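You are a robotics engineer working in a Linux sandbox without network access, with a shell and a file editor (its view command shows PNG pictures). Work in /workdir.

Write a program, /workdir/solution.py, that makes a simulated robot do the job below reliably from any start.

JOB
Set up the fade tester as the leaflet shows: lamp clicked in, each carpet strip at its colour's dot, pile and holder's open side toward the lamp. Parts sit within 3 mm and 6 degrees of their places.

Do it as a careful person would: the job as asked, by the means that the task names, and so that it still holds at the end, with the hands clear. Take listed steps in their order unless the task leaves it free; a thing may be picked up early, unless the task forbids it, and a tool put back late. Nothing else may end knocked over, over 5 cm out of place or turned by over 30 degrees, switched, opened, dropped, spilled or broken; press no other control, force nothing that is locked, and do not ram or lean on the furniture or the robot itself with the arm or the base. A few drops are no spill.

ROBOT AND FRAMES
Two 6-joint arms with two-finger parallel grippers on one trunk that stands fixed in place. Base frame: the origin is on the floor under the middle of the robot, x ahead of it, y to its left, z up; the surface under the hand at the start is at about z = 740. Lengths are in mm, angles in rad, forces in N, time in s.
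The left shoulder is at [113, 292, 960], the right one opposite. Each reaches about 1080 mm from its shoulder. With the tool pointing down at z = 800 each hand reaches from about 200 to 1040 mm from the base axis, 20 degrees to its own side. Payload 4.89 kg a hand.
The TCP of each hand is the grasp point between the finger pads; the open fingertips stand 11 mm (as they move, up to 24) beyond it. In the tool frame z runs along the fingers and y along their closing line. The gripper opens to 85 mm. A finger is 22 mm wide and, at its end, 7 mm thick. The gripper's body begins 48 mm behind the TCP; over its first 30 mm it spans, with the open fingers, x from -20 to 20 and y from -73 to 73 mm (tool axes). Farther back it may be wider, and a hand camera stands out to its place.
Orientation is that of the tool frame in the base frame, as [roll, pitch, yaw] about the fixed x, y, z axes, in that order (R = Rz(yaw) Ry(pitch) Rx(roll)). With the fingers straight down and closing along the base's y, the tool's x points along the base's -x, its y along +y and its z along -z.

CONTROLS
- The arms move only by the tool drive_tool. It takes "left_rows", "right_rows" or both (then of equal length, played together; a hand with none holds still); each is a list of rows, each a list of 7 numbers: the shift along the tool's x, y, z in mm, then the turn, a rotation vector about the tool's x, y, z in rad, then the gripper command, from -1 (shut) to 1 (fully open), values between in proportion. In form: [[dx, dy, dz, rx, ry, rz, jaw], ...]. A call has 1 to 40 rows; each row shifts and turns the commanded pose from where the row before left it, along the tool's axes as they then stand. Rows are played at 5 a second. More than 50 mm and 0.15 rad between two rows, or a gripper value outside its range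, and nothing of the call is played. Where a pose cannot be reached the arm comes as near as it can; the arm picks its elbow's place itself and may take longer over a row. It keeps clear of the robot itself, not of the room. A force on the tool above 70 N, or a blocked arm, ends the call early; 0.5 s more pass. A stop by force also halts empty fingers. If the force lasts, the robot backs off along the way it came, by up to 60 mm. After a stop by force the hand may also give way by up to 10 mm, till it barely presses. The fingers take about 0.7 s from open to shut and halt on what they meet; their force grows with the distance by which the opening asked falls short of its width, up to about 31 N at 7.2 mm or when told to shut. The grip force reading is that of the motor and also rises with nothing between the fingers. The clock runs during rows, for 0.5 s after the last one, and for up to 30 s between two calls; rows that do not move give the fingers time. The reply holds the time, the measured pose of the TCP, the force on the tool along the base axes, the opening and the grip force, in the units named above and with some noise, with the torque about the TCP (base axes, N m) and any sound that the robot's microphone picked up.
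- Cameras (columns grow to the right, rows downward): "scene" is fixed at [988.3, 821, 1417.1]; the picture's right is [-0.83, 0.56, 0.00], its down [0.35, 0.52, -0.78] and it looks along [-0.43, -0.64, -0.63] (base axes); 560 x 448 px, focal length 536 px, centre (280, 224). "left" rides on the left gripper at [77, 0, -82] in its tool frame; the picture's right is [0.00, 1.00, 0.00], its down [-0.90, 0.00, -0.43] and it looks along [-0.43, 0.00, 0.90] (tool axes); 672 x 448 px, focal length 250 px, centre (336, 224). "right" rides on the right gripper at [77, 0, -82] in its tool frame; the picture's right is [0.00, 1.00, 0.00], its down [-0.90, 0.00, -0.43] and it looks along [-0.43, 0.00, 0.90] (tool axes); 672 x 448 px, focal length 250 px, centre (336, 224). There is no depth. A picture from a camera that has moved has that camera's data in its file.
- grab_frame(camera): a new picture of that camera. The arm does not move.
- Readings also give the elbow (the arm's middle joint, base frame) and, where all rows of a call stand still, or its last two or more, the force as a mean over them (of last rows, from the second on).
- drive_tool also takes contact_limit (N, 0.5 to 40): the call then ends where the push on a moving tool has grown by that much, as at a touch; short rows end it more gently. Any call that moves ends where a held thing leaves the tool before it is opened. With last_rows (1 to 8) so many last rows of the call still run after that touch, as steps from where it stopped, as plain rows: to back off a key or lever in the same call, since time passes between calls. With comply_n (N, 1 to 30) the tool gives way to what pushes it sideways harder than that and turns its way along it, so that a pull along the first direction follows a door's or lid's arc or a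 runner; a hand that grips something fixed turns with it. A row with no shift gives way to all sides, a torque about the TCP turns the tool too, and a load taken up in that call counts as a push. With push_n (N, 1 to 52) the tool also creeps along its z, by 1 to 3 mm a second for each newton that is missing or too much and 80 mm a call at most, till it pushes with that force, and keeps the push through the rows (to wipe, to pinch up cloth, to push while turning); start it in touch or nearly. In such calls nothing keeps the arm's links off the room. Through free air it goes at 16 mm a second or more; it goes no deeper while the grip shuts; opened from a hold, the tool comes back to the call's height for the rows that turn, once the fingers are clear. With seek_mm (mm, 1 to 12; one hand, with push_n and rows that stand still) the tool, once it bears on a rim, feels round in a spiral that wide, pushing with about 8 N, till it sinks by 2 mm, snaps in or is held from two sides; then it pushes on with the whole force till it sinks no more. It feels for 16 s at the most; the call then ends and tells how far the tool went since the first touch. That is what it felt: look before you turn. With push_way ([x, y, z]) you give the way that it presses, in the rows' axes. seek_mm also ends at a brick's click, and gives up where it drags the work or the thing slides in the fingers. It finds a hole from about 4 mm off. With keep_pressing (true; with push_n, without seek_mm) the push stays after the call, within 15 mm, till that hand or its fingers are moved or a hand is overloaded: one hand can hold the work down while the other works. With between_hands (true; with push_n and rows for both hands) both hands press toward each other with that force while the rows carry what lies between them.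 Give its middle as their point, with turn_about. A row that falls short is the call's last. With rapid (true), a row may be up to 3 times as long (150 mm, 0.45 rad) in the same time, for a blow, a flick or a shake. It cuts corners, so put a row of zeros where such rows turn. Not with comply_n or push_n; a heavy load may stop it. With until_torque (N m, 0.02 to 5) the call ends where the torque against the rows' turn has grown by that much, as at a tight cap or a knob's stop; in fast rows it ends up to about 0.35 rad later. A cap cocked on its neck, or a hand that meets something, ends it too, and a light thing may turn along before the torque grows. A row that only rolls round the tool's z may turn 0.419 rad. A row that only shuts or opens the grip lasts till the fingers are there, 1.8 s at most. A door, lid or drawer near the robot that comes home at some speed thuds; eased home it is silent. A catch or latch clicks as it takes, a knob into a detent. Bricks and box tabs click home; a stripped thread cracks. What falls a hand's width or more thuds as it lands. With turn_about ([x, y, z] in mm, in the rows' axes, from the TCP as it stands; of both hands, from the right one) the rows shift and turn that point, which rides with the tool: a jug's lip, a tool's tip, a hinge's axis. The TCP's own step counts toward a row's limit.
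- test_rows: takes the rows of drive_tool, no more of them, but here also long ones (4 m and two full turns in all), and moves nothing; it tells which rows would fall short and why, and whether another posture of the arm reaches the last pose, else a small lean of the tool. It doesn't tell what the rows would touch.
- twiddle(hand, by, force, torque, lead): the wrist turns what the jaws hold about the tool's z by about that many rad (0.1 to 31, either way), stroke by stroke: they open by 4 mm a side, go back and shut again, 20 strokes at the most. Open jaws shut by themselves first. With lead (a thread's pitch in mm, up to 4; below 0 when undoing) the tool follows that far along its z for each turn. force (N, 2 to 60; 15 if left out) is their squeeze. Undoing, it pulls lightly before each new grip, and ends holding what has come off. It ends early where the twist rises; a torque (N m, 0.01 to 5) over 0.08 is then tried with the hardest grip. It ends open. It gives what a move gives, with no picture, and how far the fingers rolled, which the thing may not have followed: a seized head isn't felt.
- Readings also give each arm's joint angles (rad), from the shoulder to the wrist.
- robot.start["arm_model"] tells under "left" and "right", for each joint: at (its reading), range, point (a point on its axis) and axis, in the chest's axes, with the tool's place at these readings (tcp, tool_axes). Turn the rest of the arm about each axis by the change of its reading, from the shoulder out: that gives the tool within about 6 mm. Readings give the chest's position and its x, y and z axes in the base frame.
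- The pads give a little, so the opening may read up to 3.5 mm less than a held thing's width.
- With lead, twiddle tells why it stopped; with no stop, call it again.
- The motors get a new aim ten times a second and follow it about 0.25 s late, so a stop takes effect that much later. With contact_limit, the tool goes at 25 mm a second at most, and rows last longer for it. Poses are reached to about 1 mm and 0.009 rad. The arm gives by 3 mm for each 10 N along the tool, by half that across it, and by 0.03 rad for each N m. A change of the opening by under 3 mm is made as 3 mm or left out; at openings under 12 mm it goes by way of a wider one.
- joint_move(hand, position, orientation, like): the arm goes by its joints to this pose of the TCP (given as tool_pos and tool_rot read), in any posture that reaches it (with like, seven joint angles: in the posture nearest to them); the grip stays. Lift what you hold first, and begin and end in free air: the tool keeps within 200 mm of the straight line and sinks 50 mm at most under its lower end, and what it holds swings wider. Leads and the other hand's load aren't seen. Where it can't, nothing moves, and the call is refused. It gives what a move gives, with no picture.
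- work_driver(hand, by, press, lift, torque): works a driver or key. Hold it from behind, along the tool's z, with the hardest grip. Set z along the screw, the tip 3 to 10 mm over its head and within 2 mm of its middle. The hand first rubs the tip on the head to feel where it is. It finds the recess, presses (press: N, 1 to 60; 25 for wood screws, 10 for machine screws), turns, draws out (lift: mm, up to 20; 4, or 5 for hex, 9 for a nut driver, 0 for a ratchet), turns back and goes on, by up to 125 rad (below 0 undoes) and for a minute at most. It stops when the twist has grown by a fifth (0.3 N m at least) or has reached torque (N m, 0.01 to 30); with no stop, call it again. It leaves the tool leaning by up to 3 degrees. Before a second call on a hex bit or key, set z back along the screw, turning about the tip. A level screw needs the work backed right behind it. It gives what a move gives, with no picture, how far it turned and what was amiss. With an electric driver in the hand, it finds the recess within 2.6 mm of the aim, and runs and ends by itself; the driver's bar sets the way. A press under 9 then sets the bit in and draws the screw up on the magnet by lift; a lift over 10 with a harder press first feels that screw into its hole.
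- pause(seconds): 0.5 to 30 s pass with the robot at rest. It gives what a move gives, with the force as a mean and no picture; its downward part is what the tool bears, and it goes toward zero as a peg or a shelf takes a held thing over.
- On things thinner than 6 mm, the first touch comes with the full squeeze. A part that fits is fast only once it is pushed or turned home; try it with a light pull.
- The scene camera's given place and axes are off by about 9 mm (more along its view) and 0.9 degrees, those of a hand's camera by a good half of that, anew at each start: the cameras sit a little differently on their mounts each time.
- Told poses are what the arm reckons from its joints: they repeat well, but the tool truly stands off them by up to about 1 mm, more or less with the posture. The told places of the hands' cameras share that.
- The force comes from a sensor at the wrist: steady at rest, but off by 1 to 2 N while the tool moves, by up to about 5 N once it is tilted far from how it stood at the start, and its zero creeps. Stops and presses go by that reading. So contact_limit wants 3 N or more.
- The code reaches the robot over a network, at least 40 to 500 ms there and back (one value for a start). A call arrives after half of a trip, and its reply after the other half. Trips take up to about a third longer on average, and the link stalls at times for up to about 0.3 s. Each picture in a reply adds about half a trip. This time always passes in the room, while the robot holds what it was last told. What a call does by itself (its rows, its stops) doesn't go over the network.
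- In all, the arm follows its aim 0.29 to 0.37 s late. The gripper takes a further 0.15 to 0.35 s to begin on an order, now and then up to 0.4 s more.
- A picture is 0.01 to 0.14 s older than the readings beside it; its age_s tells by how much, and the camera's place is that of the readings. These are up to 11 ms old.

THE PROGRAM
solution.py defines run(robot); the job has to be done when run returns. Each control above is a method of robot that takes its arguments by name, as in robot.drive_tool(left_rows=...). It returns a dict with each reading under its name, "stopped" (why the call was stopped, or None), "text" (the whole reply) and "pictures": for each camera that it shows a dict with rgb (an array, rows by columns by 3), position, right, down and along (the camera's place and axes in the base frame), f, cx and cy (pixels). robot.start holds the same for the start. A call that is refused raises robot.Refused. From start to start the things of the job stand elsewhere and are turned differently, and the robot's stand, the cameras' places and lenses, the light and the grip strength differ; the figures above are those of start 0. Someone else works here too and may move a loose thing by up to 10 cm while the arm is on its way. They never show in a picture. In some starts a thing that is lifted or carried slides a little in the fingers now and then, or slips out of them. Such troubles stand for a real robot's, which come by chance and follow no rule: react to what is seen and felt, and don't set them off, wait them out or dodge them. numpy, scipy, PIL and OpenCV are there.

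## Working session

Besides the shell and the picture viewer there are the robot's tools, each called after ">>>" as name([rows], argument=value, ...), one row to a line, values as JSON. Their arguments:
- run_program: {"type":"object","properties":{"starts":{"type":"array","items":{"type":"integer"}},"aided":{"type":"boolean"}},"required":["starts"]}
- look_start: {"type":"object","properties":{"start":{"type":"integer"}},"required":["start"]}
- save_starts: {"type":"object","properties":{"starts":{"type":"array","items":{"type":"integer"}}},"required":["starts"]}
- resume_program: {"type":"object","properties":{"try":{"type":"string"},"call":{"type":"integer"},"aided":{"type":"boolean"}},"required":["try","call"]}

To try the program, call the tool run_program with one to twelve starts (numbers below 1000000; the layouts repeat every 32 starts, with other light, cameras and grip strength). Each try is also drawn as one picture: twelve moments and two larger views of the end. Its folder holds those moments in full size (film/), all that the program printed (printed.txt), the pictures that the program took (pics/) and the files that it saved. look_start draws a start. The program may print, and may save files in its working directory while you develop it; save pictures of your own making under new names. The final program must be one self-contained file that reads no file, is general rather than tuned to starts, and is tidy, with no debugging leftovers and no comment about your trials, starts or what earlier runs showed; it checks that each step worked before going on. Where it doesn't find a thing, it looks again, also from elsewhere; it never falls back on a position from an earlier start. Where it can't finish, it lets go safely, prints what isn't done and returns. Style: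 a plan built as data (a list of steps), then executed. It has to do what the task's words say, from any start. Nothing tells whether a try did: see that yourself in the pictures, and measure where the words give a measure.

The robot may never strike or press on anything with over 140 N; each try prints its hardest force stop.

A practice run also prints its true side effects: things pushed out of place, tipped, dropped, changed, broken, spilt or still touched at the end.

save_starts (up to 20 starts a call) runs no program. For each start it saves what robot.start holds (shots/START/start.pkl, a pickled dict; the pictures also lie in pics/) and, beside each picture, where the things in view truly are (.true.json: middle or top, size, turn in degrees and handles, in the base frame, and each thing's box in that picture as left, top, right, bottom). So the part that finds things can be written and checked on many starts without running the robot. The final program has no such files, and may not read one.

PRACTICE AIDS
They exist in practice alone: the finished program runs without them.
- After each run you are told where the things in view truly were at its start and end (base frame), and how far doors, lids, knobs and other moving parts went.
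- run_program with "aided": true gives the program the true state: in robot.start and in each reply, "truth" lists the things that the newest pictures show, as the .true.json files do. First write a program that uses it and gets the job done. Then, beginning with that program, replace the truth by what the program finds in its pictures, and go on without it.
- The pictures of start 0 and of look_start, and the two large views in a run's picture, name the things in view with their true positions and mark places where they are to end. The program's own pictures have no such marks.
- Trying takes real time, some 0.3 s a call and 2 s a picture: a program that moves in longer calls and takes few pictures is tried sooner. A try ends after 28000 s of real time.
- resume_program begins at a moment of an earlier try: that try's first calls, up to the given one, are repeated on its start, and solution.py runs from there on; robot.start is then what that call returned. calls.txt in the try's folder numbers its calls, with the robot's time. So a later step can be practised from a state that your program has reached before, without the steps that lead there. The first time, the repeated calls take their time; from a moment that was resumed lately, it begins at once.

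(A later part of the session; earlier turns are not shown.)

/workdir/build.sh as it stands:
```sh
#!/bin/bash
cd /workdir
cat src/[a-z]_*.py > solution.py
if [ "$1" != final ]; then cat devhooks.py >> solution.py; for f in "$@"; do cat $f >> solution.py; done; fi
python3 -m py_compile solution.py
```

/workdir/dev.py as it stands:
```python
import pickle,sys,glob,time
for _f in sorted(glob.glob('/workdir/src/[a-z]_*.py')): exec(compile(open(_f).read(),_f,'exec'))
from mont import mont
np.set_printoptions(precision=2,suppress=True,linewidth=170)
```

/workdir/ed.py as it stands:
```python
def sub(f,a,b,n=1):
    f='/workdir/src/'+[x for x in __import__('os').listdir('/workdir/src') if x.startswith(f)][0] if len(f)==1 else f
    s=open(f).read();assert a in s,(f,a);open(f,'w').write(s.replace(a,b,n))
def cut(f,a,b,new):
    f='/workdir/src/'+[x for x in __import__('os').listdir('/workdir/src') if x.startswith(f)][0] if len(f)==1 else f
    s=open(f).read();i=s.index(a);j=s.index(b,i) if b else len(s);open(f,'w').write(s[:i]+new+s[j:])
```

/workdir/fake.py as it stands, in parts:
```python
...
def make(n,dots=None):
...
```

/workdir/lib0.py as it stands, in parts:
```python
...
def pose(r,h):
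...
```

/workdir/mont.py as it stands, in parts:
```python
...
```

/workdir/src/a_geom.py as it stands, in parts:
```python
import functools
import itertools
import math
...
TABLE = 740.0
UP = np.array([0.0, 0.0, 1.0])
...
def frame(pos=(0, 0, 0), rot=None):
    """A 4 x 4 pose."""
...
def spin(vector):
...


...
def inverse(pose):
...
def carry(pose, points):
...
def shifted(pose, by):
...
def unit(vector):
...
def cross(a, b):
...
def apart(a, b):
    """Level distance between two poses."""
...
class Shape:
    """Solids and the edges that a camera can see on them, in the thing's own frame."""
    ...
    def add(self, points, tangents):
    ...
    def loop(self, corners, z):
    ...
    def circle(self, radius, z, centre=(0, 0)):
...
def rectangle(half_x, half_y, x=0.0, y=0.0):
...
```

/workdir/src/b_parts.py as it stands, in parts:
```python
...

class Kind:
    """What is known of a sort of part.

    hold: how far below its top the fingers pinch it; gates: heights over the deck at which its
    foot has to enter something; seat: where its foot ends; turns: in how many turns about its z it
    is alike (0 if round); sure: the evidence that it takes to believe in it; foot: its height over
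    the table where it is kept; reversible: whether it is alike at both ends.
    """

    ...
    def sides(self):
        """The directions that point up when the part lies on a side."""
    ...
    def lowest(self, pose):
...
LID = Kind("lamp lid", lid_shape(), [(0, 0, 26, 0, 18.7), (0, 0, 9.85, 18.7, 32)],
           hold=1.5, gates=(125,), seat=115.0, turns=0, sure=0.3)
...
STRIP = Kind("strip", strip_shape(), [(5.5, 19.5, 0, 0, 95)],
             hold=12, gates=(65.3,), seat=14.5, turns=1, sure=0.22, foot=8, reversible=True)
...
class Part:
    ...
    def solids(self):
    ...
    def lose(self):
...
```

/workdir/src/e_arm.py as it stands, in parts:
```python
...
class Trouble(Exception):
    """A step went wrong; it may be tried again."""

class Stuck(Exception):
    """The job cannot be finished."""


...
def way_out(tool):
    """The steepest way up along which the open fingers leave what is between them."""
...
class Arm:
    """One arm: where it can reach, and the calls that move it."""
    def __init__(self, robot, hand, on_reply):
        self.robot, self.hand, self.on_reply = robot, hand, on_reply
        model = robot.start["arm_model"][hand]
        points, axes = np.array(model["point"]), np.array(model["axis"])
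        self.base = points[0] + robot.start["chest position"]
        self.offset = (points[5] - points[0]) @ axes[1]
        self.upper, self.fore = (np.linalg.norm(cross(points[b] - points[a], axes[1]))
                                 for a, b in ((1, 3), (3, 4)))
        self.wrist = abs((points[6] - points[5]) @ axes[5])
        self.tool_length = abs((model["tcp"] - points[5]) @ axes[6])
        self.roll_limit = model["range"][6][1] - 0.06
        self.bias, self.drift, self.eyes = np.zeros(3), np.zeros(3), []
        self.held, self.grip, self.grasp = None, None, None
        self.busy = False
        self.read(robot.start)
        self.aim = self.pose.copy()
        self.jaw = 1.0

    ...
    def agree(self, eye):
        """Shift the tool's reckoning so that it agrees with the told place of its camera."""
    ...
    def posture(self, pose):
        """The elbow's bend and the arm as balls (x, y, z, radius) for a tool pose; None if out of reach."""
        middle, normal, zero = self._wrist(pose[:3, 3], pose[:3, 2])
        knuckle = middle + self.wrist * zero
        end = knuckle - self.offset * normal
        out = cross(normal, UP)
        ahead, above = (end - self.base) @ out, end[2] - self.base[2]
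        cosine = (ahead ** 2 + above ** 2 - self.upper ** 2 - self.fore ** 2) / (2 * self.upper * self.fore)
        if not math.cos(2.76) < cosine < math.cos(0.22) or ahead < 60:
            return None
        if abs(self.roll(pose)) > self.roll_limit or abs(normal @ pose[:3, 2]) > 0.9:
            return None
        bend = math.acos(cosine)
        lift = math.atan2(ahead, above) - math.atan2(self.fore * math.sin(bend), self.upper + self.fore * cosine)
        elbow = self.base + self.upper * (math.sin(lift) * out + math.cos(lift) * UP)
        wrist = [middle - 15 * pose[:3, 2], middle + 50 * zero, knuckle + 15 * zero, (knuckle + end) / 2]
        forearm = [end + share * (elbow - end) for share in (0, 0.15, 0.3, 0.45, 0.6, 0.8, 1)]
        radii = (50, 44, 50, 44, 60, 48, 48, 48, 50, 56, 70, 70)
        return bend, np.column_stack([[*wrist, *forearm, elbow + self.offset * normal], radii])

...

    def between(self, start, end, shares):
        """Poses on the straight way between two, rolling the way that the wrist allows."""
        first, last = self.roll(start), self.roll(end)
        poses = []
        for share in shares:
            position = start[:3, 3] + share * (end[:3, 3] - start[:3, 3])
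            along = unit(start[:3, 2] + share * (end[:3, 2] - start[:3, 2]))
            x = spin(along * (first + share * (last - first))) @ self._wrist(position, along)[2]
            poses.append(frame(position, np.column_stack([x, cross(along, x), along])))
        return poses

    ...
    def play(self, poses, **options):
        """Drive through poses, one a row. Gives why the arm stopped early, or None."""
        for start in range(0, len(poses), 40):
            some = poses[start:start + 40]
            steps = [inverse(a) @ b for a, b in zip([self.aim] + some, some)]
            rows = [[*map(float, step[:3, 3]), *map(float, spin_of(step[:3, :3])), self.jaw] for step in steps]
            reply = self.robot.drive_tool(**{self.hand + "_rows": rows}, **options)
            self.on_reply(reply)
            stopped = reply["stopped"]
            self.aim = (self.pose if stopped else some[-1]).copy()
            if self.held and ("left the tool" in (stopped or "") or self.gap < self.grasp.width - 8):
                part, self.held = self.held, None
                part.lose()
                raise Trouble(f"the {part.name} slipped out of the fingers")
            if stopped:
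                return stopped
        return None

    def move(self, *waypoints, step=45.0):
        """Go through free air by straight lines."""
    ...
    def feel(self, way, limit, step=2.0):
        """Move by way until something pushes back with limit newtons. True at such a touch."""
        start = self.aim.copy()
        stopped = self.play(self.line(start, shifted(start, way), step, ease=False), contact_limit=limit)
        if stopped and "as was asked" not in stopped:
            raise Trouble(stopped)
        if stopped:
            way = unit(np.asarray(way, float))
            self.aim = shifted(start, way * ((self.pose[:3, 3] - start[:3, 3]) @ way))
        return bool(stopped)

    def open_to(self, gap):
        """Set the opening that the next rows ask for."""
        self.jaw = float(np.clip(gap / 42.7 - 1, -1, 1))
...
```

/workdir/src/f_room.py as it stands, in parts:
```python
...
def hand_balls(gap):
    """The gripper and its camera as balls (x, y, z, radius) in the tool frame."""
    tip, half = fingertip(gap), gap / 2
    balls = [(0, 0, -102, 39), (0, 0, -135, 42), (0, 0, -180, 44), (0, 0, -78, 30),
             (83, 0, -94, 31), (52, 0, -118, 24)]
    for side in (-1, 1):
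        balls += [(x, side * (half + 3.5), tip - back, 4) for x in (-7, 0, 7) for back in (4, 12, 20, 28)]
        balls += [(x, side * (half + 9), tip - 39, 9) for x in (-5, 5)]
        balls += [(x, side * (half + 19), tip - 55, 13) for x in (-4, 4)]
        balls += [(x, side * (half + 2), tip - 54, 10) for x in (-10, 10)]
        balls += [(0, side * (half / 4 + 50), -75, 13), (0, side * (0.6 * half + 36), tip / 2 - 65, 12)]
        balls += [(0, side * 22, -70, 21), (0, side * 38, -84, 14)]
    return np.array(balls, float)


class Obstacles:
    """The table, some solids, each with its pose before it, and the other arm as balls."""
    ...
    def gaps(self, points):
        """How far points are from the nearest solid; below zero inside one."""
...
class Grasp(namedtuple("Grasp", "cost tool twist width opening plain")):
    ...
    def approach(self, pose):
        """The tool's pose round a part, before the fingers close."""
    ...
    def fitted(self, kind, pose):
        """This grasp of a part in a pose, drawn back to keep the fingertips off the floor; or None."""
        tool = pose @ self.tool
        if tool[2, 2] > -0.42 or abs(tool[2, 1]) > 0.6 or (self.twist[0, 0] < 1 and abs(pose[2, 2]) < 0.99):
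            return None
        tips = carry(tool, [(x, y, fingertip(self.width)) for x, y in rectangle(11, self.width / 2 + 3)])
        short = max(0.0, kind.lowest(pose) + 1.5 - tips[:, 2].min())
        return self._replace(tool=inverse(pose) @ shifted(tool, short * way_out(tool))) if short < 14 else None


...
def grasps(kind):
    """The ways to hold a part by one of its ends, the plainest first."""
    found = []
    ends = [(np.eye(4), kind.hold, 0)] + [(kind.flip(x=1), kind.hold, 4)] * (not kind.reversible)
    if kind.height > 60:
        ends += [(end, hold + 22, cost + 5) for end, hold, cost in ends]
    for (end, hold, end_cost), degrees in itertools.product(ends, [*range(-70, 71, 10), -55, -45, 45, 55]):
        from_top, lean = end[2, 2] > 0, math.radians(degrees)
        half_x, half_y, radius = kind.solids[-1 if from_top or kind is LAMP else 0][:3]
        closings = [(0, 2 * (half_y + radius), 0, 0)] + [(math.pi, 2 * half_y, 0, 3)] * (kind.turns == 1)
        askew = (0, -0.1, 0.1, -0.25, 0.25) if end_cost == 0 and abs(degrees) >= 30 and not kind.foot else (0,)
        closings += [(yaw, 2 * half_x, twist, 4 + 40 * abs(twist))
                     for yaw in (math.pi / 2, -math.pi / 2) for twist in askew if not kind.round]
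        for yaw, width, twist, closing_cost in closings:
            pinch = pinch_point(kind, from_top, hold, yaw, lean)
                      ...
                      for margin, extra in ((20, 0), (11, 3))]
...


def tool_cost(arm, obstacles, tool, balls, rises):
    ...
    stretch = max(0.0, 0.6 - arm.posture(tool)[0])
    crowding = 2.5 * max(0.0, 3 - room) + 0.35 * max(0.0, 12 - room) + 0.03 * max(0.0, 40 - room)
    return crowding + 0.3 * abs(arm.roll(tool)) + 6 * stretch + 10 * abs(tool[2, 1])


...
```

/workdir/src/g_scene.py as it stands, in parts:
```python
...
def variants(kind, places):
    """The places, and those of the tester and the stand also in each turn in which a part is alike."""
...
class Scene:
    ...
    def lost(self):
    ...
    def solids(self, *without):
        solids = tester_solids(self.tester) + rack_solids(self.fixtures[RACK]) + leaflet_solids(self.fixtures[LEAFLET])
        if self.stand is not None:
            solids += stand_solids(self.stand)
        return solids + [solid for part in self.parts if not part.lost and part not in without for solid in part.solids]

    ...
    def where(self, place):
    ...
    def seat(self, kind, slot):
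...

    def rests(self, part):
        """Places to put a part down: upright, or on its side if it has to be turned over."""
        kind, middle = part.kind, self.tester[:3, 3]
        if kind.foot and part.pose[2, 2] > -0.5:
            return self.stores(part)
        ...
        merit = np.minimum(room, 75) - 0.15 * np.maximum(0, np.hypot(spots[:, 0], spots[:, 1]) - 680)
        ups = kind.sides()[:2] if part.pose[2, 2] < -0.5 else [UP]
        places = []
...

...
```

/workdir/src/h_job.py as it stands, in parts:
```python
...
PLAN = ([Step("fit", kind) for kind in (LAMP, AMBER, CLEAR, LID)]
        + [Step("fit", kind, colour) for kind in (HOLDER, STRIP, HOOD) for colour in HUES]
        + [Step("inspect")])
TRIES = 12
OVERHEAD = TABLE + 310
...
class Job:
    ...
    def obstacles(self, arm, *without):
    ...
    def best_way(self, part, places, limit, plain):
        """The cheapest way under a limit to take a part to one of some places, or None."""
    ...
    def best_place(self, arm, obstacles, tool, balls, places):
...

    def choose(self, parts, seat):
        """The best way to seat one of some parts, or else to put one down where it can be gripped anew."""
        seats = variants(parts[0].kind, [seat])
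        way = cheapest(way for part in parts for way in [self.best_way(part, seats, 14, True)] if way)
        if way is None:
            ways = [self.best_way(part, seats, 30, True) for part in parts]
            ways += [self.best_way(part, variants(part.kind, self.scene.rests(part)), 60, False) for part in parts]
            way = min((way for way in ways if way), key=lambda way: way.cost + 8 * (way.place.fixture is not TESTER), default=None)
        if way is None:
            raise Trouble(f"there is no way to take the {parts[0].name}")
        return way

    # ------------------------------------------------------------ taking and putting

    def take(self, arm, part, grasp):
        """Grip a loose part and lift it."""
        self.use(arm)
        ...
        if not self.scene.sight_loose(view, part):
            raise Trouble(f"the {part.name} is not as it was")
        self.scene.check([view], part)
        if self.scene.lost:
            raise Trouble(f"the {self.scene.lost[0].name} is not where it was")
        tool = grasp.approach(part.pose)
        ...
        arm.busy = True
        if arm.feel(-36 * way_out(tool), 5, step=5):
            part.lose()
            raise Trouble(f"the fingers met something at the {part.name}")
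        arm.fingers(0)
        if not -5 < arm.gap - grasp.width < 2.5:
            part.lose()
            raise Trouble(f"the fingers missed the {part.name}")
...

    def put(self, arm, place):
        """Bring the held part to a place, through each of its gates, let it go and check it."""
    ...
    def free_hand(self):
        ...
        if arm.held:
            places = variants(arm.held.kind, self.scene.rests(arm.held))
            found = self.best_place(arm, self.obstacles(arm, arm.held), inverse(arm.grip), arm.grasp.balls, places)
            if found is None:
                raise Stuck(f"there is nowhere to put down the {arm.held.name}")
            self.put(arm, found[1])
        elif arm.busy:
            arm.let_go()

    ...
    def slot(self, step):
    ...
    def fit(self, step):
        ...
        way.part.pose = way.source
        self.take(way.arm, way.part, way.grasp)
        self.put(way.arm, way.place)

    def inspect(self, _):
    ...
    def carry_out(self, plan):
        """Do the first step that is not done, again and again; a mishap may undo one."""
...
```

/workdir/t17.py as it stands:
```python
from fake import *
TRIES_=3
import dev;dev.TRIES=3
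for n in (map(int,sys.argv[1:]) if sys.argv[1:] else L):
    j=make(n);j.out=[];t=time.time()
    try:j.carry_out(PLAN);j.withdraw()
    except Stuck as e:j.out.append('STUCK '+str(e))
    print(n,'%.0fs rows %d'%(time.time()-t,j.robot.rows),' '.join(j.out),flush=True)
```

View /workdir/view/ov.png

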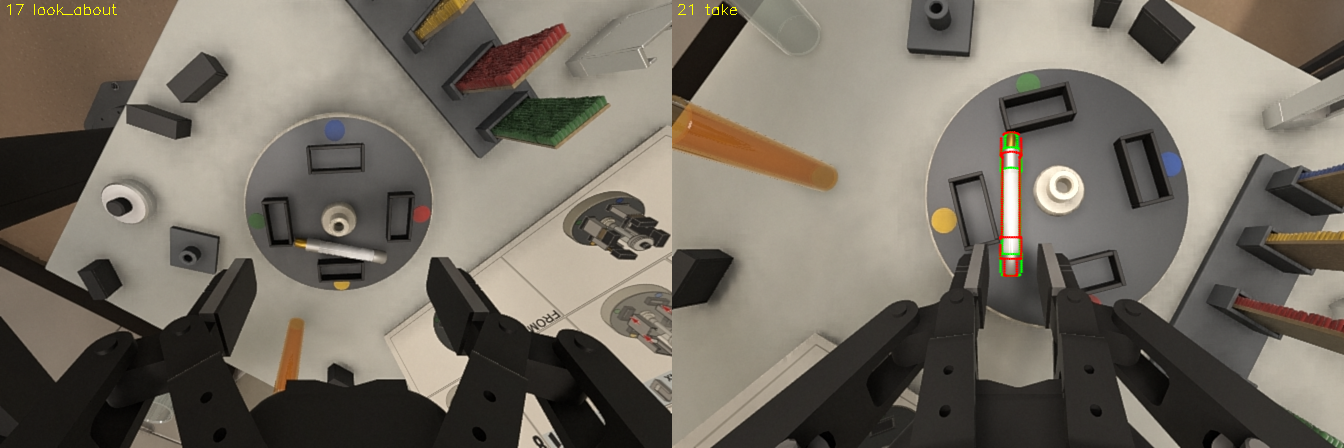

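```bash
cd /workdir
cat > e3.py <<'EOF'
from ed import *
sub('a',"import functools\n","import contextlib\nimport functools\n")
sub('e','''class Stuck(Exception):''','''class Surprise(Trouble):
    """A step went wrong through no fault of the chosen grip."""


class Stuck(Exception):''')
sub('e',"raise Trouble(f\"the {part.name} slipped","raise Surprise(f\"the {part.name} slipped")
sub('e',"        self.busy = False\n        self.read","        self.busy, self.shunned = False, []\n        self.read")
sub('e',"abs(normal @ pose[:3, 2]) > 0.9","abs(normal @ pose[:3, 2]) > 0.8")
sub('e','''    def between(self''','''    @contextlib.contextmanager
    def trying(self, tool):
        """Note a tool pose at which the work fails, so that the next choice is another."""
        try:
            yield
        except Trouble as trouble:
            if not isinstance(trouble, Surprise):
                self.shunned.append(tool)
            raise

    def between(self''')
sub('e','''            self.aim = shifted(start, way * ((self.pose[:3, 3] - start[:3, 3]) @ way))
''','''            self.aim = shifted(start, way * ((self.pose[:3, 3] - start[:3, 3]) @ way))
        elif np.linalg.norm(self.aim[:3, 3] - self.pose[:3, 3]) > 5 + 0.6 * limit:
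            self.aim = self.pose.copy()
            raise Trouble(f"the {self.hand} arm fell short")
''')
sub('f',"""        balls += [(x, side * (half + 9)""","""        balls += [(x, side * (half + out), tip - 1, 1) for x in (-10, 10) for out in (1, 6)]
        balls += [(x, side * (half + 9)""")
sub('f',"rectangle(11, self.width / 2 + 3)])","rectangle(11, self.opening / 2 + 7)])")
sub('f',"[*range(-70, 71, 10), -55, -45, 45, 55]","[*range(-90, 91, 10), -55, -45, 45, 55]")
sub('f',"""    crowding = 2.5 * max(0.0, 3 - room) + 0.35 * max(0.0, 12 - room) + 0.03 * max(0.0, 40 - room)
    return crowding +""","""    crowding = sum(weight * max(0.0, gap - room) for gap, weight in ((1, 6), (3, 2), (12, 0.35), (40, 0.03)))
    failures = sum(np.linalg.norm(each[:3, 3] - tool[:3, 3]) < 15 and np.trace(each[:3, :3].T @ tool[:3, :3]) > 2.92
                   for each in arm.shunned)
    return crowding + 10 * failures +""")
sub('b',"""class Kind:""","""TRUNK = [(frame(), 170, 540, 0, 0, 800), (frame(), 0, 0, 25, 0, 1700)]


class Kind:""")
sub('g',"        if self.stand is not None:\n            solids +=","        solids += TRUNK\n        if self.stand is not None:\n            solids +=")
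sub('g','''    def rests(self, part):
        """Places to put a part down: upright, or on its side if it has to be turned over."""''','''    def rests(self, part, lying=False):
        """Places to put a part down, upright or on its side."""''')
sub('g',"if kind.foot and part.pose[2, 2] > -0.5:","if kind.foot and not lying:")
sub('g',"ups = kind.sides()[:2] if part.pose[2, 2] < -0.5 else [UP]","ups = kind.sides()[:2] if lying else [UP]")
cut('h','    def choose(','    # ------------------------------------------------------------ taking','''    def choose(self, parts, seat):
        """The best way to seat one of some parts, or else to put one down where it can be gripped anew."""
        kind, best, limit = parts[0].kind, None, 80
        choices = [(part, [seat], 0, True) for part in parts]
        choices += [(part, None, detour, False) for detour in (8, 25) for part in parts]
        for part, places, detour, plain in choices:
            if plain or limit > detour + 6:
                places = variants(kind, places or self.scene.rests(part, lying=detour > 8))
                way = self.best_way(part, places, min(limit - detour, 30 if plain else 60), plain)
                if way:
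                    best, limit = way, way.cost + detour
        if best is None:
            raise Trouble(f"there is no way to take the {parts[0].name}")
        return best

''')
sub('h',"raise Trouble(f\"the {part.name} is not as it was\")","raise Surprise(f\"the {part.name} is not as it was\")")
sub('h',"raise Trouble(f\"the {self.scene.lost[0].name} is not where","raise Surprise(f\"the {self.scene.lost[0].name} is not where")
sub('h',"""        if arm.feel(-36 * way_out(tool), 5, step=5):
            part.lose()
            raise Trouble(f"the fingers met something at the {part.name}")
""","""        if arm.feel(-36 * way_out(tool), 5, step=5):
            if np.linalg.norm(arm.aim[:3, 3] - tool[:3, 3]) > 4:
                part.lose()
                raise Trouble(f"the fingers met something at the {part.name}")
            arm.move(shifted(arm.aim, way_out(tool)))
""")
sub('h',"""            places = variants(arm.held.kind, self.scene.rests(arm.held))
            found = self.best_place(arm, self.obstacles(arm, arm.held), inverse(arm.grip), arm.grasp.balls, places)
            if found is None:
                raise Stuck(f"there is nowhere to put down the {arm.held.name}")
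            self.put(arm, found[1])
""","""            part, tool = arm.held, inverse(arm.grip)
            places = variants(part.kind, self.scene.rests(part) + self.scene.rests(part, lying=True))
            found = self.best_place(arm, self.obstacles(arm, part), tool, arm.grasp.balls, places)
            if found is None:
                raise Stuck(f"there is nowhere to put down the {part.name}")
            with arm.trying(self.scene.where(found[1]) @ tool):
                self.put(arm, found[1])
""")
sub('h',"""        self.take(way.arm, way.part, way.grasp)
        self.put(way.arm, way.place)
""","""        with way.arm.trying(way.grasp.approach(way.source)):
            self.take(way.arm, way.part, way.grasp)
        with way.arm.trying(self.scene.where(way.place) @ way.grasp.tool):
            self.put(way.arm, way.place)
""")
sub('h',"TRIES = 12","TRIES = 24")
EOF
python3 e3.py && ./build.sh && python3 t17.py 2>&1 | cut -c1-170
```

```text
0 3s rows 1197 lamp:r ambe:r clea:r lamp:r hold:l hold:l hold:l hold:l stri:l stri:l stri:l stri:l hood:l hood:l hood:l hood:l views4
1 3s rows 1316 lamp:r ambe:r clea:r lamp:r hold:l hold:l hold:l40n hold:l30>STAGE hold:l stri:l stri:l stri:l stri:l hood:l hood:l hood:l hood:r views4
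2 3s rows 1113 lamp:r ambe:r clea:r lamp:r hold:r hold:r hold:r10 hold:l40 stri:r stri:r stri:r stri:r hood:r hood:r hood:r hood:r views4
3 3s rows 1261 lamp:r ambe:r clea:r lamp:r hold:l hold:l hold:l hold:l10 stri:l stri:l stri:l stri:l hood:l hood:l hood:l hood:r views4
4 2s rows 1234 lamp:r ambe:r clea:r lamp:r hold:l hold:l hold:l hold:l stri:l stri:l stri:l stri:l hood:l hood:l hood:l hood:l views4
5 3s rows 1216 lamp:r ambe:r clea:r lamp:r hold:l hold:l hold:l20 hold:l20 stri:l stri:l stri:l stri:l hood:l hood:l hood:l hood:l views4
6 3s rows 1325 lamp:r ambe:r clea:r lamp:r hold:l hold:l hold:l hold:l40n stri:l stri:l stri:l stri:l hood:l hood:l hood:l hood:l views4
7 4s rows 1197 lamp:r ambe:r clea:r lamp:r hold:r hold:r hold:r10>STAGE hold:r hold:r20n>STAGE hold:r stri:r stri:r stri:r stri:r hood:r hood:r hood:r hood:r views4
8 3s rows 1238 lamp:r ambe:r clea:r lamp:r hold:l hold:l hold:l hold:l40>STAGE hold:l stri:l stri:l stri:l stri:l hood:l hood:l hood:l hood:l views4
9 3s rows 1377 lamp:r ambe:r clea:r lamp:r hold:l hold:l hold:l10>STAGE hold:r hold:l10>STAGE hold:l stri:l stri:l stri:l stri:l hood:l hood:l hood:l hood:l views4
10 3s rows 1317 lamp:r ambe:r clea:r lamp:r hold:l10 hold:l hold:l hold:l stri:l stri:l stri:l stri:l hood:l hood:l hood:l hood:l views4
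11 3s rows 1131 lamp:r ambe:r clea:r lamp:r hold:r hold:r hold:r hold:r10n>STAGE hold:r stri:r stri:r stri:r stri:r hood:r hood:r hood:r hood:r views4
12 4s rows 1419 lamp:r ambe:r clea:r lamp:r hold:l hold:l hold:l>STAGE hold:r hold:l45nt>STAGE hold:l stri:l stri:l stri:l stri:l hood:l hood:l hood:l hood:l views4
13 3s rows 1163 lamp:r ambe:r clea:r lamp:r hold:l hold:l hold:l hold:l30 stri:l stri:l stri:l stri:l hood:l hood:l hood:l hood:l views4
14 3s rows 1276 lamp:r ambe:r clea:r lamp:r hold:l hold:l hold:l hold:l30>STAGE hold:l stri:l stri:l stri:l stri:l hood:l hood:l hood:l hood:l views4
15 3s rows 1154 lamp:r ambe:r clea:r lamp:r hold:l hold:l hold:l hold:l stri:l stri:l stri:l stri:l hood:l hood:l hood:l hood:l views4
16 4s rows 1343 lamp:r ambe:r clea:r lamp:r hold:l hold:l hold:l>STAGE hold:r hold:l30n stri:l stri:l stri:l stri:l hood:l hood:l hood:l hood:l views4
17 3s rows 1281 lamp:r ambe:r clea:r lamp:r hold:l hold:l hold:l20 hold:l10n>STAGE hold:l stri:l stri:l stri:l stri:l hood:l hood:l hood:l hood:l views4
18 3s rows 1321 lamp:r ambe:r clea:l10 lamp:l hold:l hold:l hold:l hold:l>STAGE hold:l stri:l stri:l stri:l stri:l hood:l hood:l hood:l hood:l views4
19 4s rows 1352 lamp:r ambe:r clea:r lamp:r hold:l hold:l hold:l20 hold:l10>STAGE hold:l stri:l stri:l stri:l stri:l hood:l hood:l hood:l hood:l views4
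20 3s rows 1069 lamp:r ambe:r clea:r lamp:r hold:r hold:r10 hold:r10 hold:r20 stri:r stri:r stri:r stri:r hood:r hood:r hood:r hood:r views4
21 3s rows 1281 lamp:r ambe:r clea:r lamp:r hold:l hold:l hold:l hold:l20>STAGE hold:l stri:l stri:l stri:l10 stri:l hood:l hood:l hood:l hood:l views4
22 3s rows 995 lamp:r ambe:r clea:r lamp:r hold:l hold:l hold:l10 hold:l20 stri:l stri:l stri:l10 stri:l hood:l hood:l hood:l hood:l views4
23 3s rows 1223 lamp:r ambe:l clea:l10 lamp:l hold:l hold:l hold:l hold:l10>STAGE hold:l stri:l10 stri:l stri:l20 stri:l hood:l hood:l hood:l hood:l views4
```

```bash
cd /workdir && pip list 2>/dev/null | head -30; cat > t26.py <<'EOF'
# Monte Carlo: planner coverage for dropped parts
from fake import *
import dev,io,contextlib,fake
dev.TRIES=5
def dense(kind):
    P=[]
    for hx,hy,r,b,t in kind.solids:
        s=Shape(5)
        for z in np.linspace(b,t,2+int((t-b)//7)):
            s.circle(r,z) if r else s.loop(rectangle(hx,hy),z).add(np.array([(*c,z) for c in rectangle(hx,hy)]),UP)
        P.append(s.points)
    return np.vstack(P)
def settle(S,p,xy,rs,z0):
    kind=p.kind;P=dense(kind)-kind.centre;sol=[s for s in S.solids(p) if np.linalg.norm(s[0][:2,3]-xy)<170+max(s[1:4])] or S.solids(p)[:1];O=Obstacles(sol)
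    def drop(R,xy,z):
        Q=P@R.T+(*xy,0)
        g=lambda z:min(O.gaps(Q+z*UP).min(),Q[:,2].min()+z-TABLE)
        while g(z)<0:z+=3
        for _ in range(25):
            d=g(z)
            if d<0.15:break
            z-=max(d,.15)
        return z
    R=Rotation.from_rotvec(rs.randn(3)*0.8).as_matrix();z=drop(R,xy,z0)
    for i in range(150):
        s=0.3*(1-i/155)**1.5;R2=spin(rs.randn(3)*s*(1,1,.3))@R;xy2=xy+rs.randn(2)*s*14;z2=drop(R2,xy2,z+1)
        if z2<z-0.3*np.linalg.norm(xy2-xy):R,xy,z=R2,xy2,z2
    k=np.abs(R[2]).argmax()
    if abs(R[2,k])>0.985 or (kind.round and abs(R[2,2])<.15 and kind is not LID):
        up=np.eye(3)[k]*np.sign(R[2,k]) if not(kind.round and k<2) else unit(R[2]*(1,1,0));a=R@up;ax=cross(a,UP);R2=spin(ax)@R;z2=drop(R2,xy,z+5)
        if z2<z+.5:R,z=R2,z2
    return frame((*xy,z),R)@frame(-kind.centre)
res=[];rs=np.random.RandomState(int(sys.argv[1]))
for it in range(int(sys.argv[2])):
    n=rs.randint(24);j=make(n);j.out=[];S=j.scene;k=rs.randint(16)
    for st in PLAN[:k]:
        sl=j.slot(st);p=min([p for p in S.parts if p.kind is st.kind and not p.seated and p.colour in(None,st.colour)],key=lambda p:apart(p.pose,S.tester));p.pose=S.where(S.seat(st.kind,sl));p.seated,p.slot=True,sl
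    st=PLAN[k];p=min([p for p in S.parts if p.kind is st.kind and not p.seated and p.colour in(None,st.colour)],key=lambda p:apart(p.pose,S.tester))
    u=rs.rand()**2;xy=p.pose[:2,3]*(1-u)+u*S.where(S.seat(st.kind,j.slot(st)))[:2,3]+rs.randn(2)*25
    p.pose=settle(S,p,xy,rs,1020);p.strayed=True
    if p.kind.lowest(p.pose)>850:continue
    keep=[q for q in S.parts if q.kind is p.kind and q is not p and not q.seated and p.kind is not STRIP]
    pose0=p.pose.copy();t=time.time();f=io.StringIO();ok=True
    with contextlib.redirect_stdout(f):
        try:j.carry_out(PLAN[:k+1+len(keep)])
        except Stuck as e:ok=False
    rel=carry(inverse(S.tester),carry(pose0,p.kind.centre))
    print('ok  ' if ok else 'FAIL',n,k,'%-12s'%p.kind.name,'up',pose0[2,:3].round(2),'low %.0f r %.0f'%(p.kind.lowest(pose0)-TABLE+0,np.hypot(*rel[:2])),'room %.0f'%Obstacles(S.solids(p)).gaps(carry(pose0,p.kind.hull)).min(),'%.0fs'%(time.time()-t),' '.join(o for o in j.out)[:70],f.getvalue().split('\n')[0].split(':')[-1][:40],flush=True)
    res.append((ok,n,k,S.parts.index(p),pose0));pickle.dump(res,open(f'mc_{sys.argv[1]}.pkl','wb'))
EOF
export OMP_NUM_THREADS=1 OPENBLAS_NUM_THREADS=1; (timeout 500 python3 t26.py 1 60 > mc1.txt 2>&1 &) ; timeout 500 python3 t26.py 2 60 > mc2.txt 2>&1; sleep 5; cat mc1.txt mc2.txt | sort | cut -c1-190
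```

```text
FAIL 0 10 strip        up [-0. -1.  0.] low 44 r 40 room 0 2s   there is no way to take the green strip
FAIL 0 8 strip        up [-0.81  0.56  0.17] low 0 r 131 room 1 1s   there is no way to take the red strip.
FAIL 1 7 holder       up [-1. -0. -0.] low 0 r 305 room 35 1s   there is no way to take the holder.
FAIL 10 10 strip        up [-0.45  0.89  0.  ] low 0 r 143 room 1 1s   there is no way to take the green strip
FAIL 11 11 strip        up [ 0.61 -0.   -0.79] low 44 r 59 room 0 1s   there is no way to take the yellow stri
FAIL 12 7 holder       up [-0.  1. -0.] low 0 r 344 room 85 1s   there is no way to take the holder.
FAIL 13 6 holder       up [ 0. -1. -0.] low 0 r 300 room 93 2s hold:l  there is no way to take the holder.
FAIL 17 6 holder       up [ 0.56  0.41 -0.72] low -0 r 119 room -1 2s hold:l  there is no way to take the holder.
FAIL 19 11 strip        up [ 0.61 -0.8   0.  ] low 0 r 191 room 2 0s   there is no way to take the yellow stri
FAIL 19 8 strip        up [ 0.04 -0.99  0.14] low 0 r 112 room 0 1s   there is no way to take the red strip.
FAIL 19 9 strip        up [ 0. -1.  0.] low 44 r 41 room 0 1s   there is no way to take the blue strip.
FAIL 21 14 hood         up [ 1. -0.  0.] low 44 r 81 room 0 1s hood:r  there is no way to take the hood.
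FAIL 21 8 strip        up [0.   0.95 0.33] low 28 r 104 room 0 2s   there is no way to take the red strip.
FAIL 22 10 strip        up [ 0. -1. -0.] low 8 r 254 room 0 1s   there is no way to take the green strip
FAIL 23 11 strip        up [0.35 0.94 0.  ] low 44 r 81 room -1 2s   there is no way to take the yellow stri
FAIL 23 12 hood         up [ 1. -0. -0.] low 0 r 139 room 11 1s hood:l hood:l hood:l  there is no way to take the hood.
FAIL 23 5 holder       up [-0.25  0.97 -0.  ] low -0 r 157 room 2 4s hold:l hold:l10>STAGE hold:l  there is no way to take the holder.
FAIL 23 6 holder       up [0.99 0.06 0.12] low 0 r 242 room 0 1s hold:l  there is no way to take the holder.
FAIL 3 13 hood         up [ 0.42 -0.    0.91] low 0 r 131 room 2 3s hood:r hood:r  there is no way to take the hood.
FAIL 3 15 hood         up [-1. -0. -0.] low 44 r 63 room 0 1s   there is no way to take the hood.
FAIL 6 11 strip        up [ 0.78  0.62 -0.03] low 7 r 154 room -0 0s   there is no way to take the yellow stri
FAIL 7 11 strip        up [ 0.92 -0.39  0.01] low 0 r 134 room 0 1s   there is no way to take the yellow stri
FAIL 9 12 hood         up [-1. -0.  0.] low 0 r 133 room 5 1s hood:r hood:r hood:r  there is no way to take the hood.
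ok   0 0 lamp tube    up [0.08 0.94 0.32] low 0 r 153 room 0 0s lamp:r10 
ok   0 1 amber sleeve up [-0.15 -0.99 -0.  ] low 0 r 121 room 1 1s ambe:r50t>STAGE ambe:r 
ok   0 11 strip        up [ 0.06 -0.99 -0.1 ] low 1 r 131 room 1 0s stri:r40n>STAGE stri:l 
ok   0 14 hood         up [0. 0. 1.] low 0 r 279 room 50 0s hood:r hood:r 
ok   0 15 hood         up [-1. -0.  0.] low 44 r 84 room 0 0s hood:r30 
ok   0 2 clear sleeve up [ 0.05 -1.    0.  ] low 0 r 263 room 19 1s clea:r40  there is no free way for the left arm.
ok   1 0 lamp tube    up [ 0.44 -0.9   0.  ] low 56 r 73 room 0 0s lamp:l30 
ok   1 11 strip        up [-0.88  0.3  -0.37] low 8 r 128 room 0 0s stri:l70>STAGE stri:l 
ok   1 5 holder       up [ 1.  0. -0.] low -0 r 313 room 77 1s hold:l hold:l30 hold:l40n 
ok   10 13 hood         up [ 0. -1.  0.] low 0 r 286 room 60 1s hood:r hood:r hood:r30nt 
ok   10 14 hood         up [ 0.  1. -0.] low 0 r 291 room 16 1s hood:r hood:r30nt 
ok   10 14 hood         up [-0.  0.  1.] low 0 r 360 room 79 0s hood:r hood:r 
ok   10 2 clear sleeve up [ 0.06  1.   -0.  ] low -0 r 223 room 4 0s clea:r40 
ok   10 5 holder       up [ 1. -0.  0.] low 0 r 283 room 18 2s hold:l10 hold:l hold:l110>STAGE hold:r40 
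ok   10 6 holder       up [-1. -0.  0.] low -0 r 299 room 11 1s hold:l10 hold:l50>STAGE hold:l 
ok   10 7 holder       up [ 0.99 -0.03  0.12] low 0 r 228 room 1 1s hold:l80>STAGE hold:l40 
ok   11 11 strip        up [-1.  0. -0.] low 0 r 130 room 3 1s stri:r45t>STAGE stri:r 
ok   11 12 hood         up [-1.  0.  0.] low -0 r 141 room 10 2s hood:r hood:r hood:r hood:r140t>STAGE hood:l40 
ok   11 7 holder       up [1. 0. 0.] low -0 r 377 room 100 1s hold:r55>STAGE hold:r 
ok   11 7 holder       up [1. 0. 0.] low 0 r 212 room 1 1s hold:l125>STAGE hold:r40 
ok   12 12 hood         up [ 1. -0.  0.] low 0 r 217 room 5 2s hood:r hood:r hood:r hood:r140>STAGE hood:l40>STAGE hood:l 
ok   12 12 hood         up [-0.34  0.07  0.94] low 37 r 109 room -1 0s hood:r hood:r hood:r hood:r 
ok   12 3 lamp lid     up [-0. -0.  1.] low 0 r 176 room 10 0s lamp:r 
ok   12 5 holder       up [ 1. -0.  0.] low 0 r 260 room 16 2s hold:l hold:l140>STAGE hold:r40 hold:l45nt>STAGE hold:l 
ok   12 6 holder       up [-0.95  0.    0.3 ] low 44 r 68 room 0 4s hold:r125t>STAGE hold:r40>STAGE hold:l hold:l45nt>STAGE hold:l 
ok   13 13 hood         up [ 1.  0. -0.] low 0 r 263 room 55 0s hood:r hood:r hood:l30 
ok   13 4 holder       up [ 1.  0. -0.] low 0 r 144 room 1 2s hold:l hold:l hold:l30 hold:l100>STAGE hold:r45>STAGE hold:r 
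ok   13 5 holder       up [ 1. -0. -0.] low -0 r 291 room 21 6s hold:l hold:l30 hold:l80>STAGE hold:r140>STAGE hold:l40 
ok   13 6 holder       up [1. 0. 0.] low 44 r 91 room 0 1s hold:l hold:r40>STAGE hold:r 
ok   13 9 strip        up [0.13 0.   0.99] low 44 r 63 room 0 1s stri:ln>STAGE stri:l 
ok   15 1 amber sleeve up [-0.58 -0.57  0.58] low 0 r 125 room 4 0s ambe:r40 
ok   15 13 hood         up [-1. -0.  0.] low 0 r 194 room 49 0s hood:r hood:r hood:r30 
ok   16 1 amber sleeve up [ 1.    0.03 -0.  ] low -0 r 212 room 30 0s ambe:r30 
ok   16 1 amber sleeve up [-0.42  0.91  0.  ] low 0 r 122 room 5 1s ambe:r55t>STAGE ambe:r 
ok   16 1 amber sleeve up [-0.97 -0.17  0.19] low 44 r 52 room 0 0s ambe:r30 
ok   16 2 clear sleeve up [ 0.82  0.53 -0.21] low 34 r 94 room -0 0s clea:r40 
ok   18 5 holder       up [ 0. -0.  1.] low 0 r 143 room 18 1s hold:l hold:lt hold:l>STAGE hold:l 
ok   18 8 strip        up [ 1. -0.  0.] low 29 r 203 room 0 1s stri:l80>STAGE stri:r40t 
ok   19 0 lamp tube    up [ 0.18 -0.98 -0.  ] low 0 r 145 room 20 0s lamp:r40 
ok   19 12 hood         up [-0.  0.  1.] low 44 r 89 room 0 1s hood:r hood:r hood:r hood:r10nt 
ok   19 14 hood         up [-1. -0. -0.] low 0 r 172 room 7 1s hood:r hood:r70>STAGE hood:l40 
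ok   19 4 holder       up [-1.  0. -0.] low 0 r 307 room 63 2s hold:l hold:l20 hold:l10>STAGE hold:l hold:l60>STAGE hold:l 
ok   2 1 amber sleeve up [-0.7   0.52  0.48] low 20 r 100 room 3 0s ambe:r40 
ok   2 14 hood         up [-1.  0. -0.] low 0 r 169 room 38 1s hood:r hood:r70>STAGE hood:r 
ok   2 2 clear sleeve up [0.42 0.91 0.  ] low 56 r 56 room 0 0s clea:r30 
ok   20 12 hood         up [0.03 1.   0.05] low 109 r 58 room -2 2s hood:r hood:rnt hood:r hood:r110n>STAGE hood:r30nt 
ok   20 15 hood         up [ 1. -0.  0.] low 0 r 355 room 87 0s hood:r30 
ok   20 2 clear sleeve up [-0.84 -0.54  0.  ] low -0 r 322 room 3 2s clea:r55>STAGE clea:r 
ok   21 10 strip        up [-0.98  0.19 -0.01] low 0 r 139 room 0 1s stri:r80>STAGE stri:r45>STAGE stri:l 
ok   21 12 hood         up [ 0.  0. -1.] low 0 r 136 room 12 2s hood:r hood:r hood:r hood:r160n>STAGE hood:l30nt 
ok   21 2 clear sleeve up [-0.51  0.86 -0.  ] low -0 r 313 room 44 0s clea:r40 
ok   21 5 holder       up [-1.  0.  0.] low 0 r 295 room 48 2s hold:l hold:l20 hold:l120>STAGE hold:l50>STAGE hold:l 
ok   21 5 holder       up [-1. -0. -0.] low 0 r 282 room 30 2s hold:l hold:l20 hold:l50>STAGE hold:l 
ok   22 1 amber sleeve up [-0.75 -0.66 -0.  ] low 0 r 123 room 5 0s ambe:l30 
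ok   22 15 hood         up [ 0.65 -0.    0.76] low 0 r 261 room 0 0s hood:r 
ok   22 5 holder       up [ 1. -0. -0.] low 0 r 333 room 60 1s hold:l10 hold:l20 hold:l45>STAGE hold:l 
ok   22 8 strip        up [0. 0. 1.] low 8 r 220 room 0 0s stri:l 
ok   23 10 strip        up [0. 1. 0.] low 0 r 119 room 10 1s stri:r50nt>STAGE stri:l20 
ok   23 14 hood         up [0. 0. 1.] low 0 r 298 room 18 0s hood:r hood:r 
ok   23 15 hood         up [-1.  0. -0.] low 8 r 257 room -0 0s hood:r40 
ok   23 2 clear sleeve up [ 0.35 -0.94  0.  ] low 50 r 43 room -1 0s clea:r30 
ok   23 2 clear sleeve up [-0.99 -0.11  0.  ] low 0 r 203 room 33 0s clea:r40 
ok   23 3 lamp lid     up [-0.  0. -1.] low 44 r 82 room 0 2s lamp:r150>STAGE lamp:r30 
ok   23 8 strip        up [ 1. -0.  0.] low 44 r 92 room 0 1s stri:l90>STAGE stri:l45>STAGE stri:l10 
ok   3 0 lamp tube    up [-0.6  -0.47  0.65] low 0 r 119 room 4 0s lamp:r 
ok   3 15 hood         up [-1. -0.  0.] low -0 r 330 room 65 0s hood:r30 
ok   3 3 lamp lid     up [-0.  0.  1.] low 0 r 197 room 1 0s lamp:r 
ok   3 4 holder       up [ 1. -0. -0.] low 0 r 263 room 43 2s hold:l hold:l hold:l10 hold:r30>STAGE hold:r 
ok   3 7 holder       up [ 1. -0.  0.] low 56 r 73 room 0 2s hold:r100>STAGE hold:r40>STAGE hold:r 
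ok   4 8 strip        up [-0. -0.  1.] low 8 r 150 room 0 0s stri:l 
ok   5 0 lamp tube    up [-0.26  0.97 -0.  ] low 8 r 215 room 0 0s lamp:l40 
ok   5 3 lamp lid     up [0.22 0.13 0.97] low 44 r 53 room 0 0s lamp:r10 
ok   5 6 holder       up [-0.98 -0.18  0.02] low 98 r 199 room 1 1s hold:l20 hold:l40>STAGE hold:l 
ok   5 9 strip        up [-0.85  0.    0.53] low 0 r 213 room 3 0s stri:l 
ok   6 5 holder       up [ 1. -0. -0.] low -0 r 253 room 20 2s hold:l hold:l10>STAGE hold:l hold:l80>STAGE hold:l40>STAGE hold:l 
ok   7 0 lamp tube    up [ 0.76 -0.65  0.  ] low 8 r 209 room 0 0s lamp:r40 
ok   7 11 strip        up [-0.97 -0.25  0.02] low 23 r 159 room 1 0s stri:r40>STAGE stri:r 
ok   7 2 clear sleeve up [-0.79 -0.62 -0.  ] low 0 r 139 room 7 0s clea:r40 
ok   8 1 amber sleeve up [ 1.    0.04 -0.  ] low -0 r 188 room 36 0s ambe:r40 
ok   8 14 hood         up [ 0. -0. -1.] low 0 r 172 room 55 2s hood:r hood:r160n>STAGE hood:l30nt 
ok   8 15 hood         up [ 0. -1. -0.] low 0 r 404 room 115 0s hood:r30nt 
ok   8 15 hood         up [-0. -1. -0.] low 0 r 360 room 109 0s hood:r30nt 
ok   8 2 clear sleeve up [-0.53 -0.85  0.  ] low -0 r 194 room 24 0s clea:r40 
ok   8 3 lamp lid     up [ 0. -0. -1.] low 0 r 153 room 23 3s lamp:r150>STAGE lamp:r50>STAGE lamp:l 
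ok   8 8 strip        up [-1. -0. -0.] low 29 r 237 room 0 2s stri:l90t>STAGE stri:l60>STAGE stri:l  there is no free way for the left arm.
ok   9 11 strip        up [-0.02 -1.   -0.1 ] low -0 r 118 room 1 0s stri:l40n>STAGE stri:l 
ok   9 11 strip        up [-0.97  0.23  0.  ] low 0 r 132 room 1 0s stri:l55t>STAGE stri:l 
ok   9 14 hood         up [0. 0. 1.] low 44 r 98 room 0 1s hood:r hood:r20n 
ok   9 2 clear sleeve up [ 0.29 -0.88  0.37] low 0 r 159 room 3 0s clea:r40 
ok   9 2 clear sleeve up [-0.89  0.45 -0.  ] low 56 r 44 room 0 0s clea:l30 
ok   9 4 holder       up [ 0.18 -0.    0.98] low 44 r 42 room -1 1s hold:l hold:l hold:l hold:l40n 
ok   9 5 holder       up [ 1. -0. -0.] low 103 r 159 room -0 1s hold:l hold:l10>STAGE hold:r hold:l40 
```

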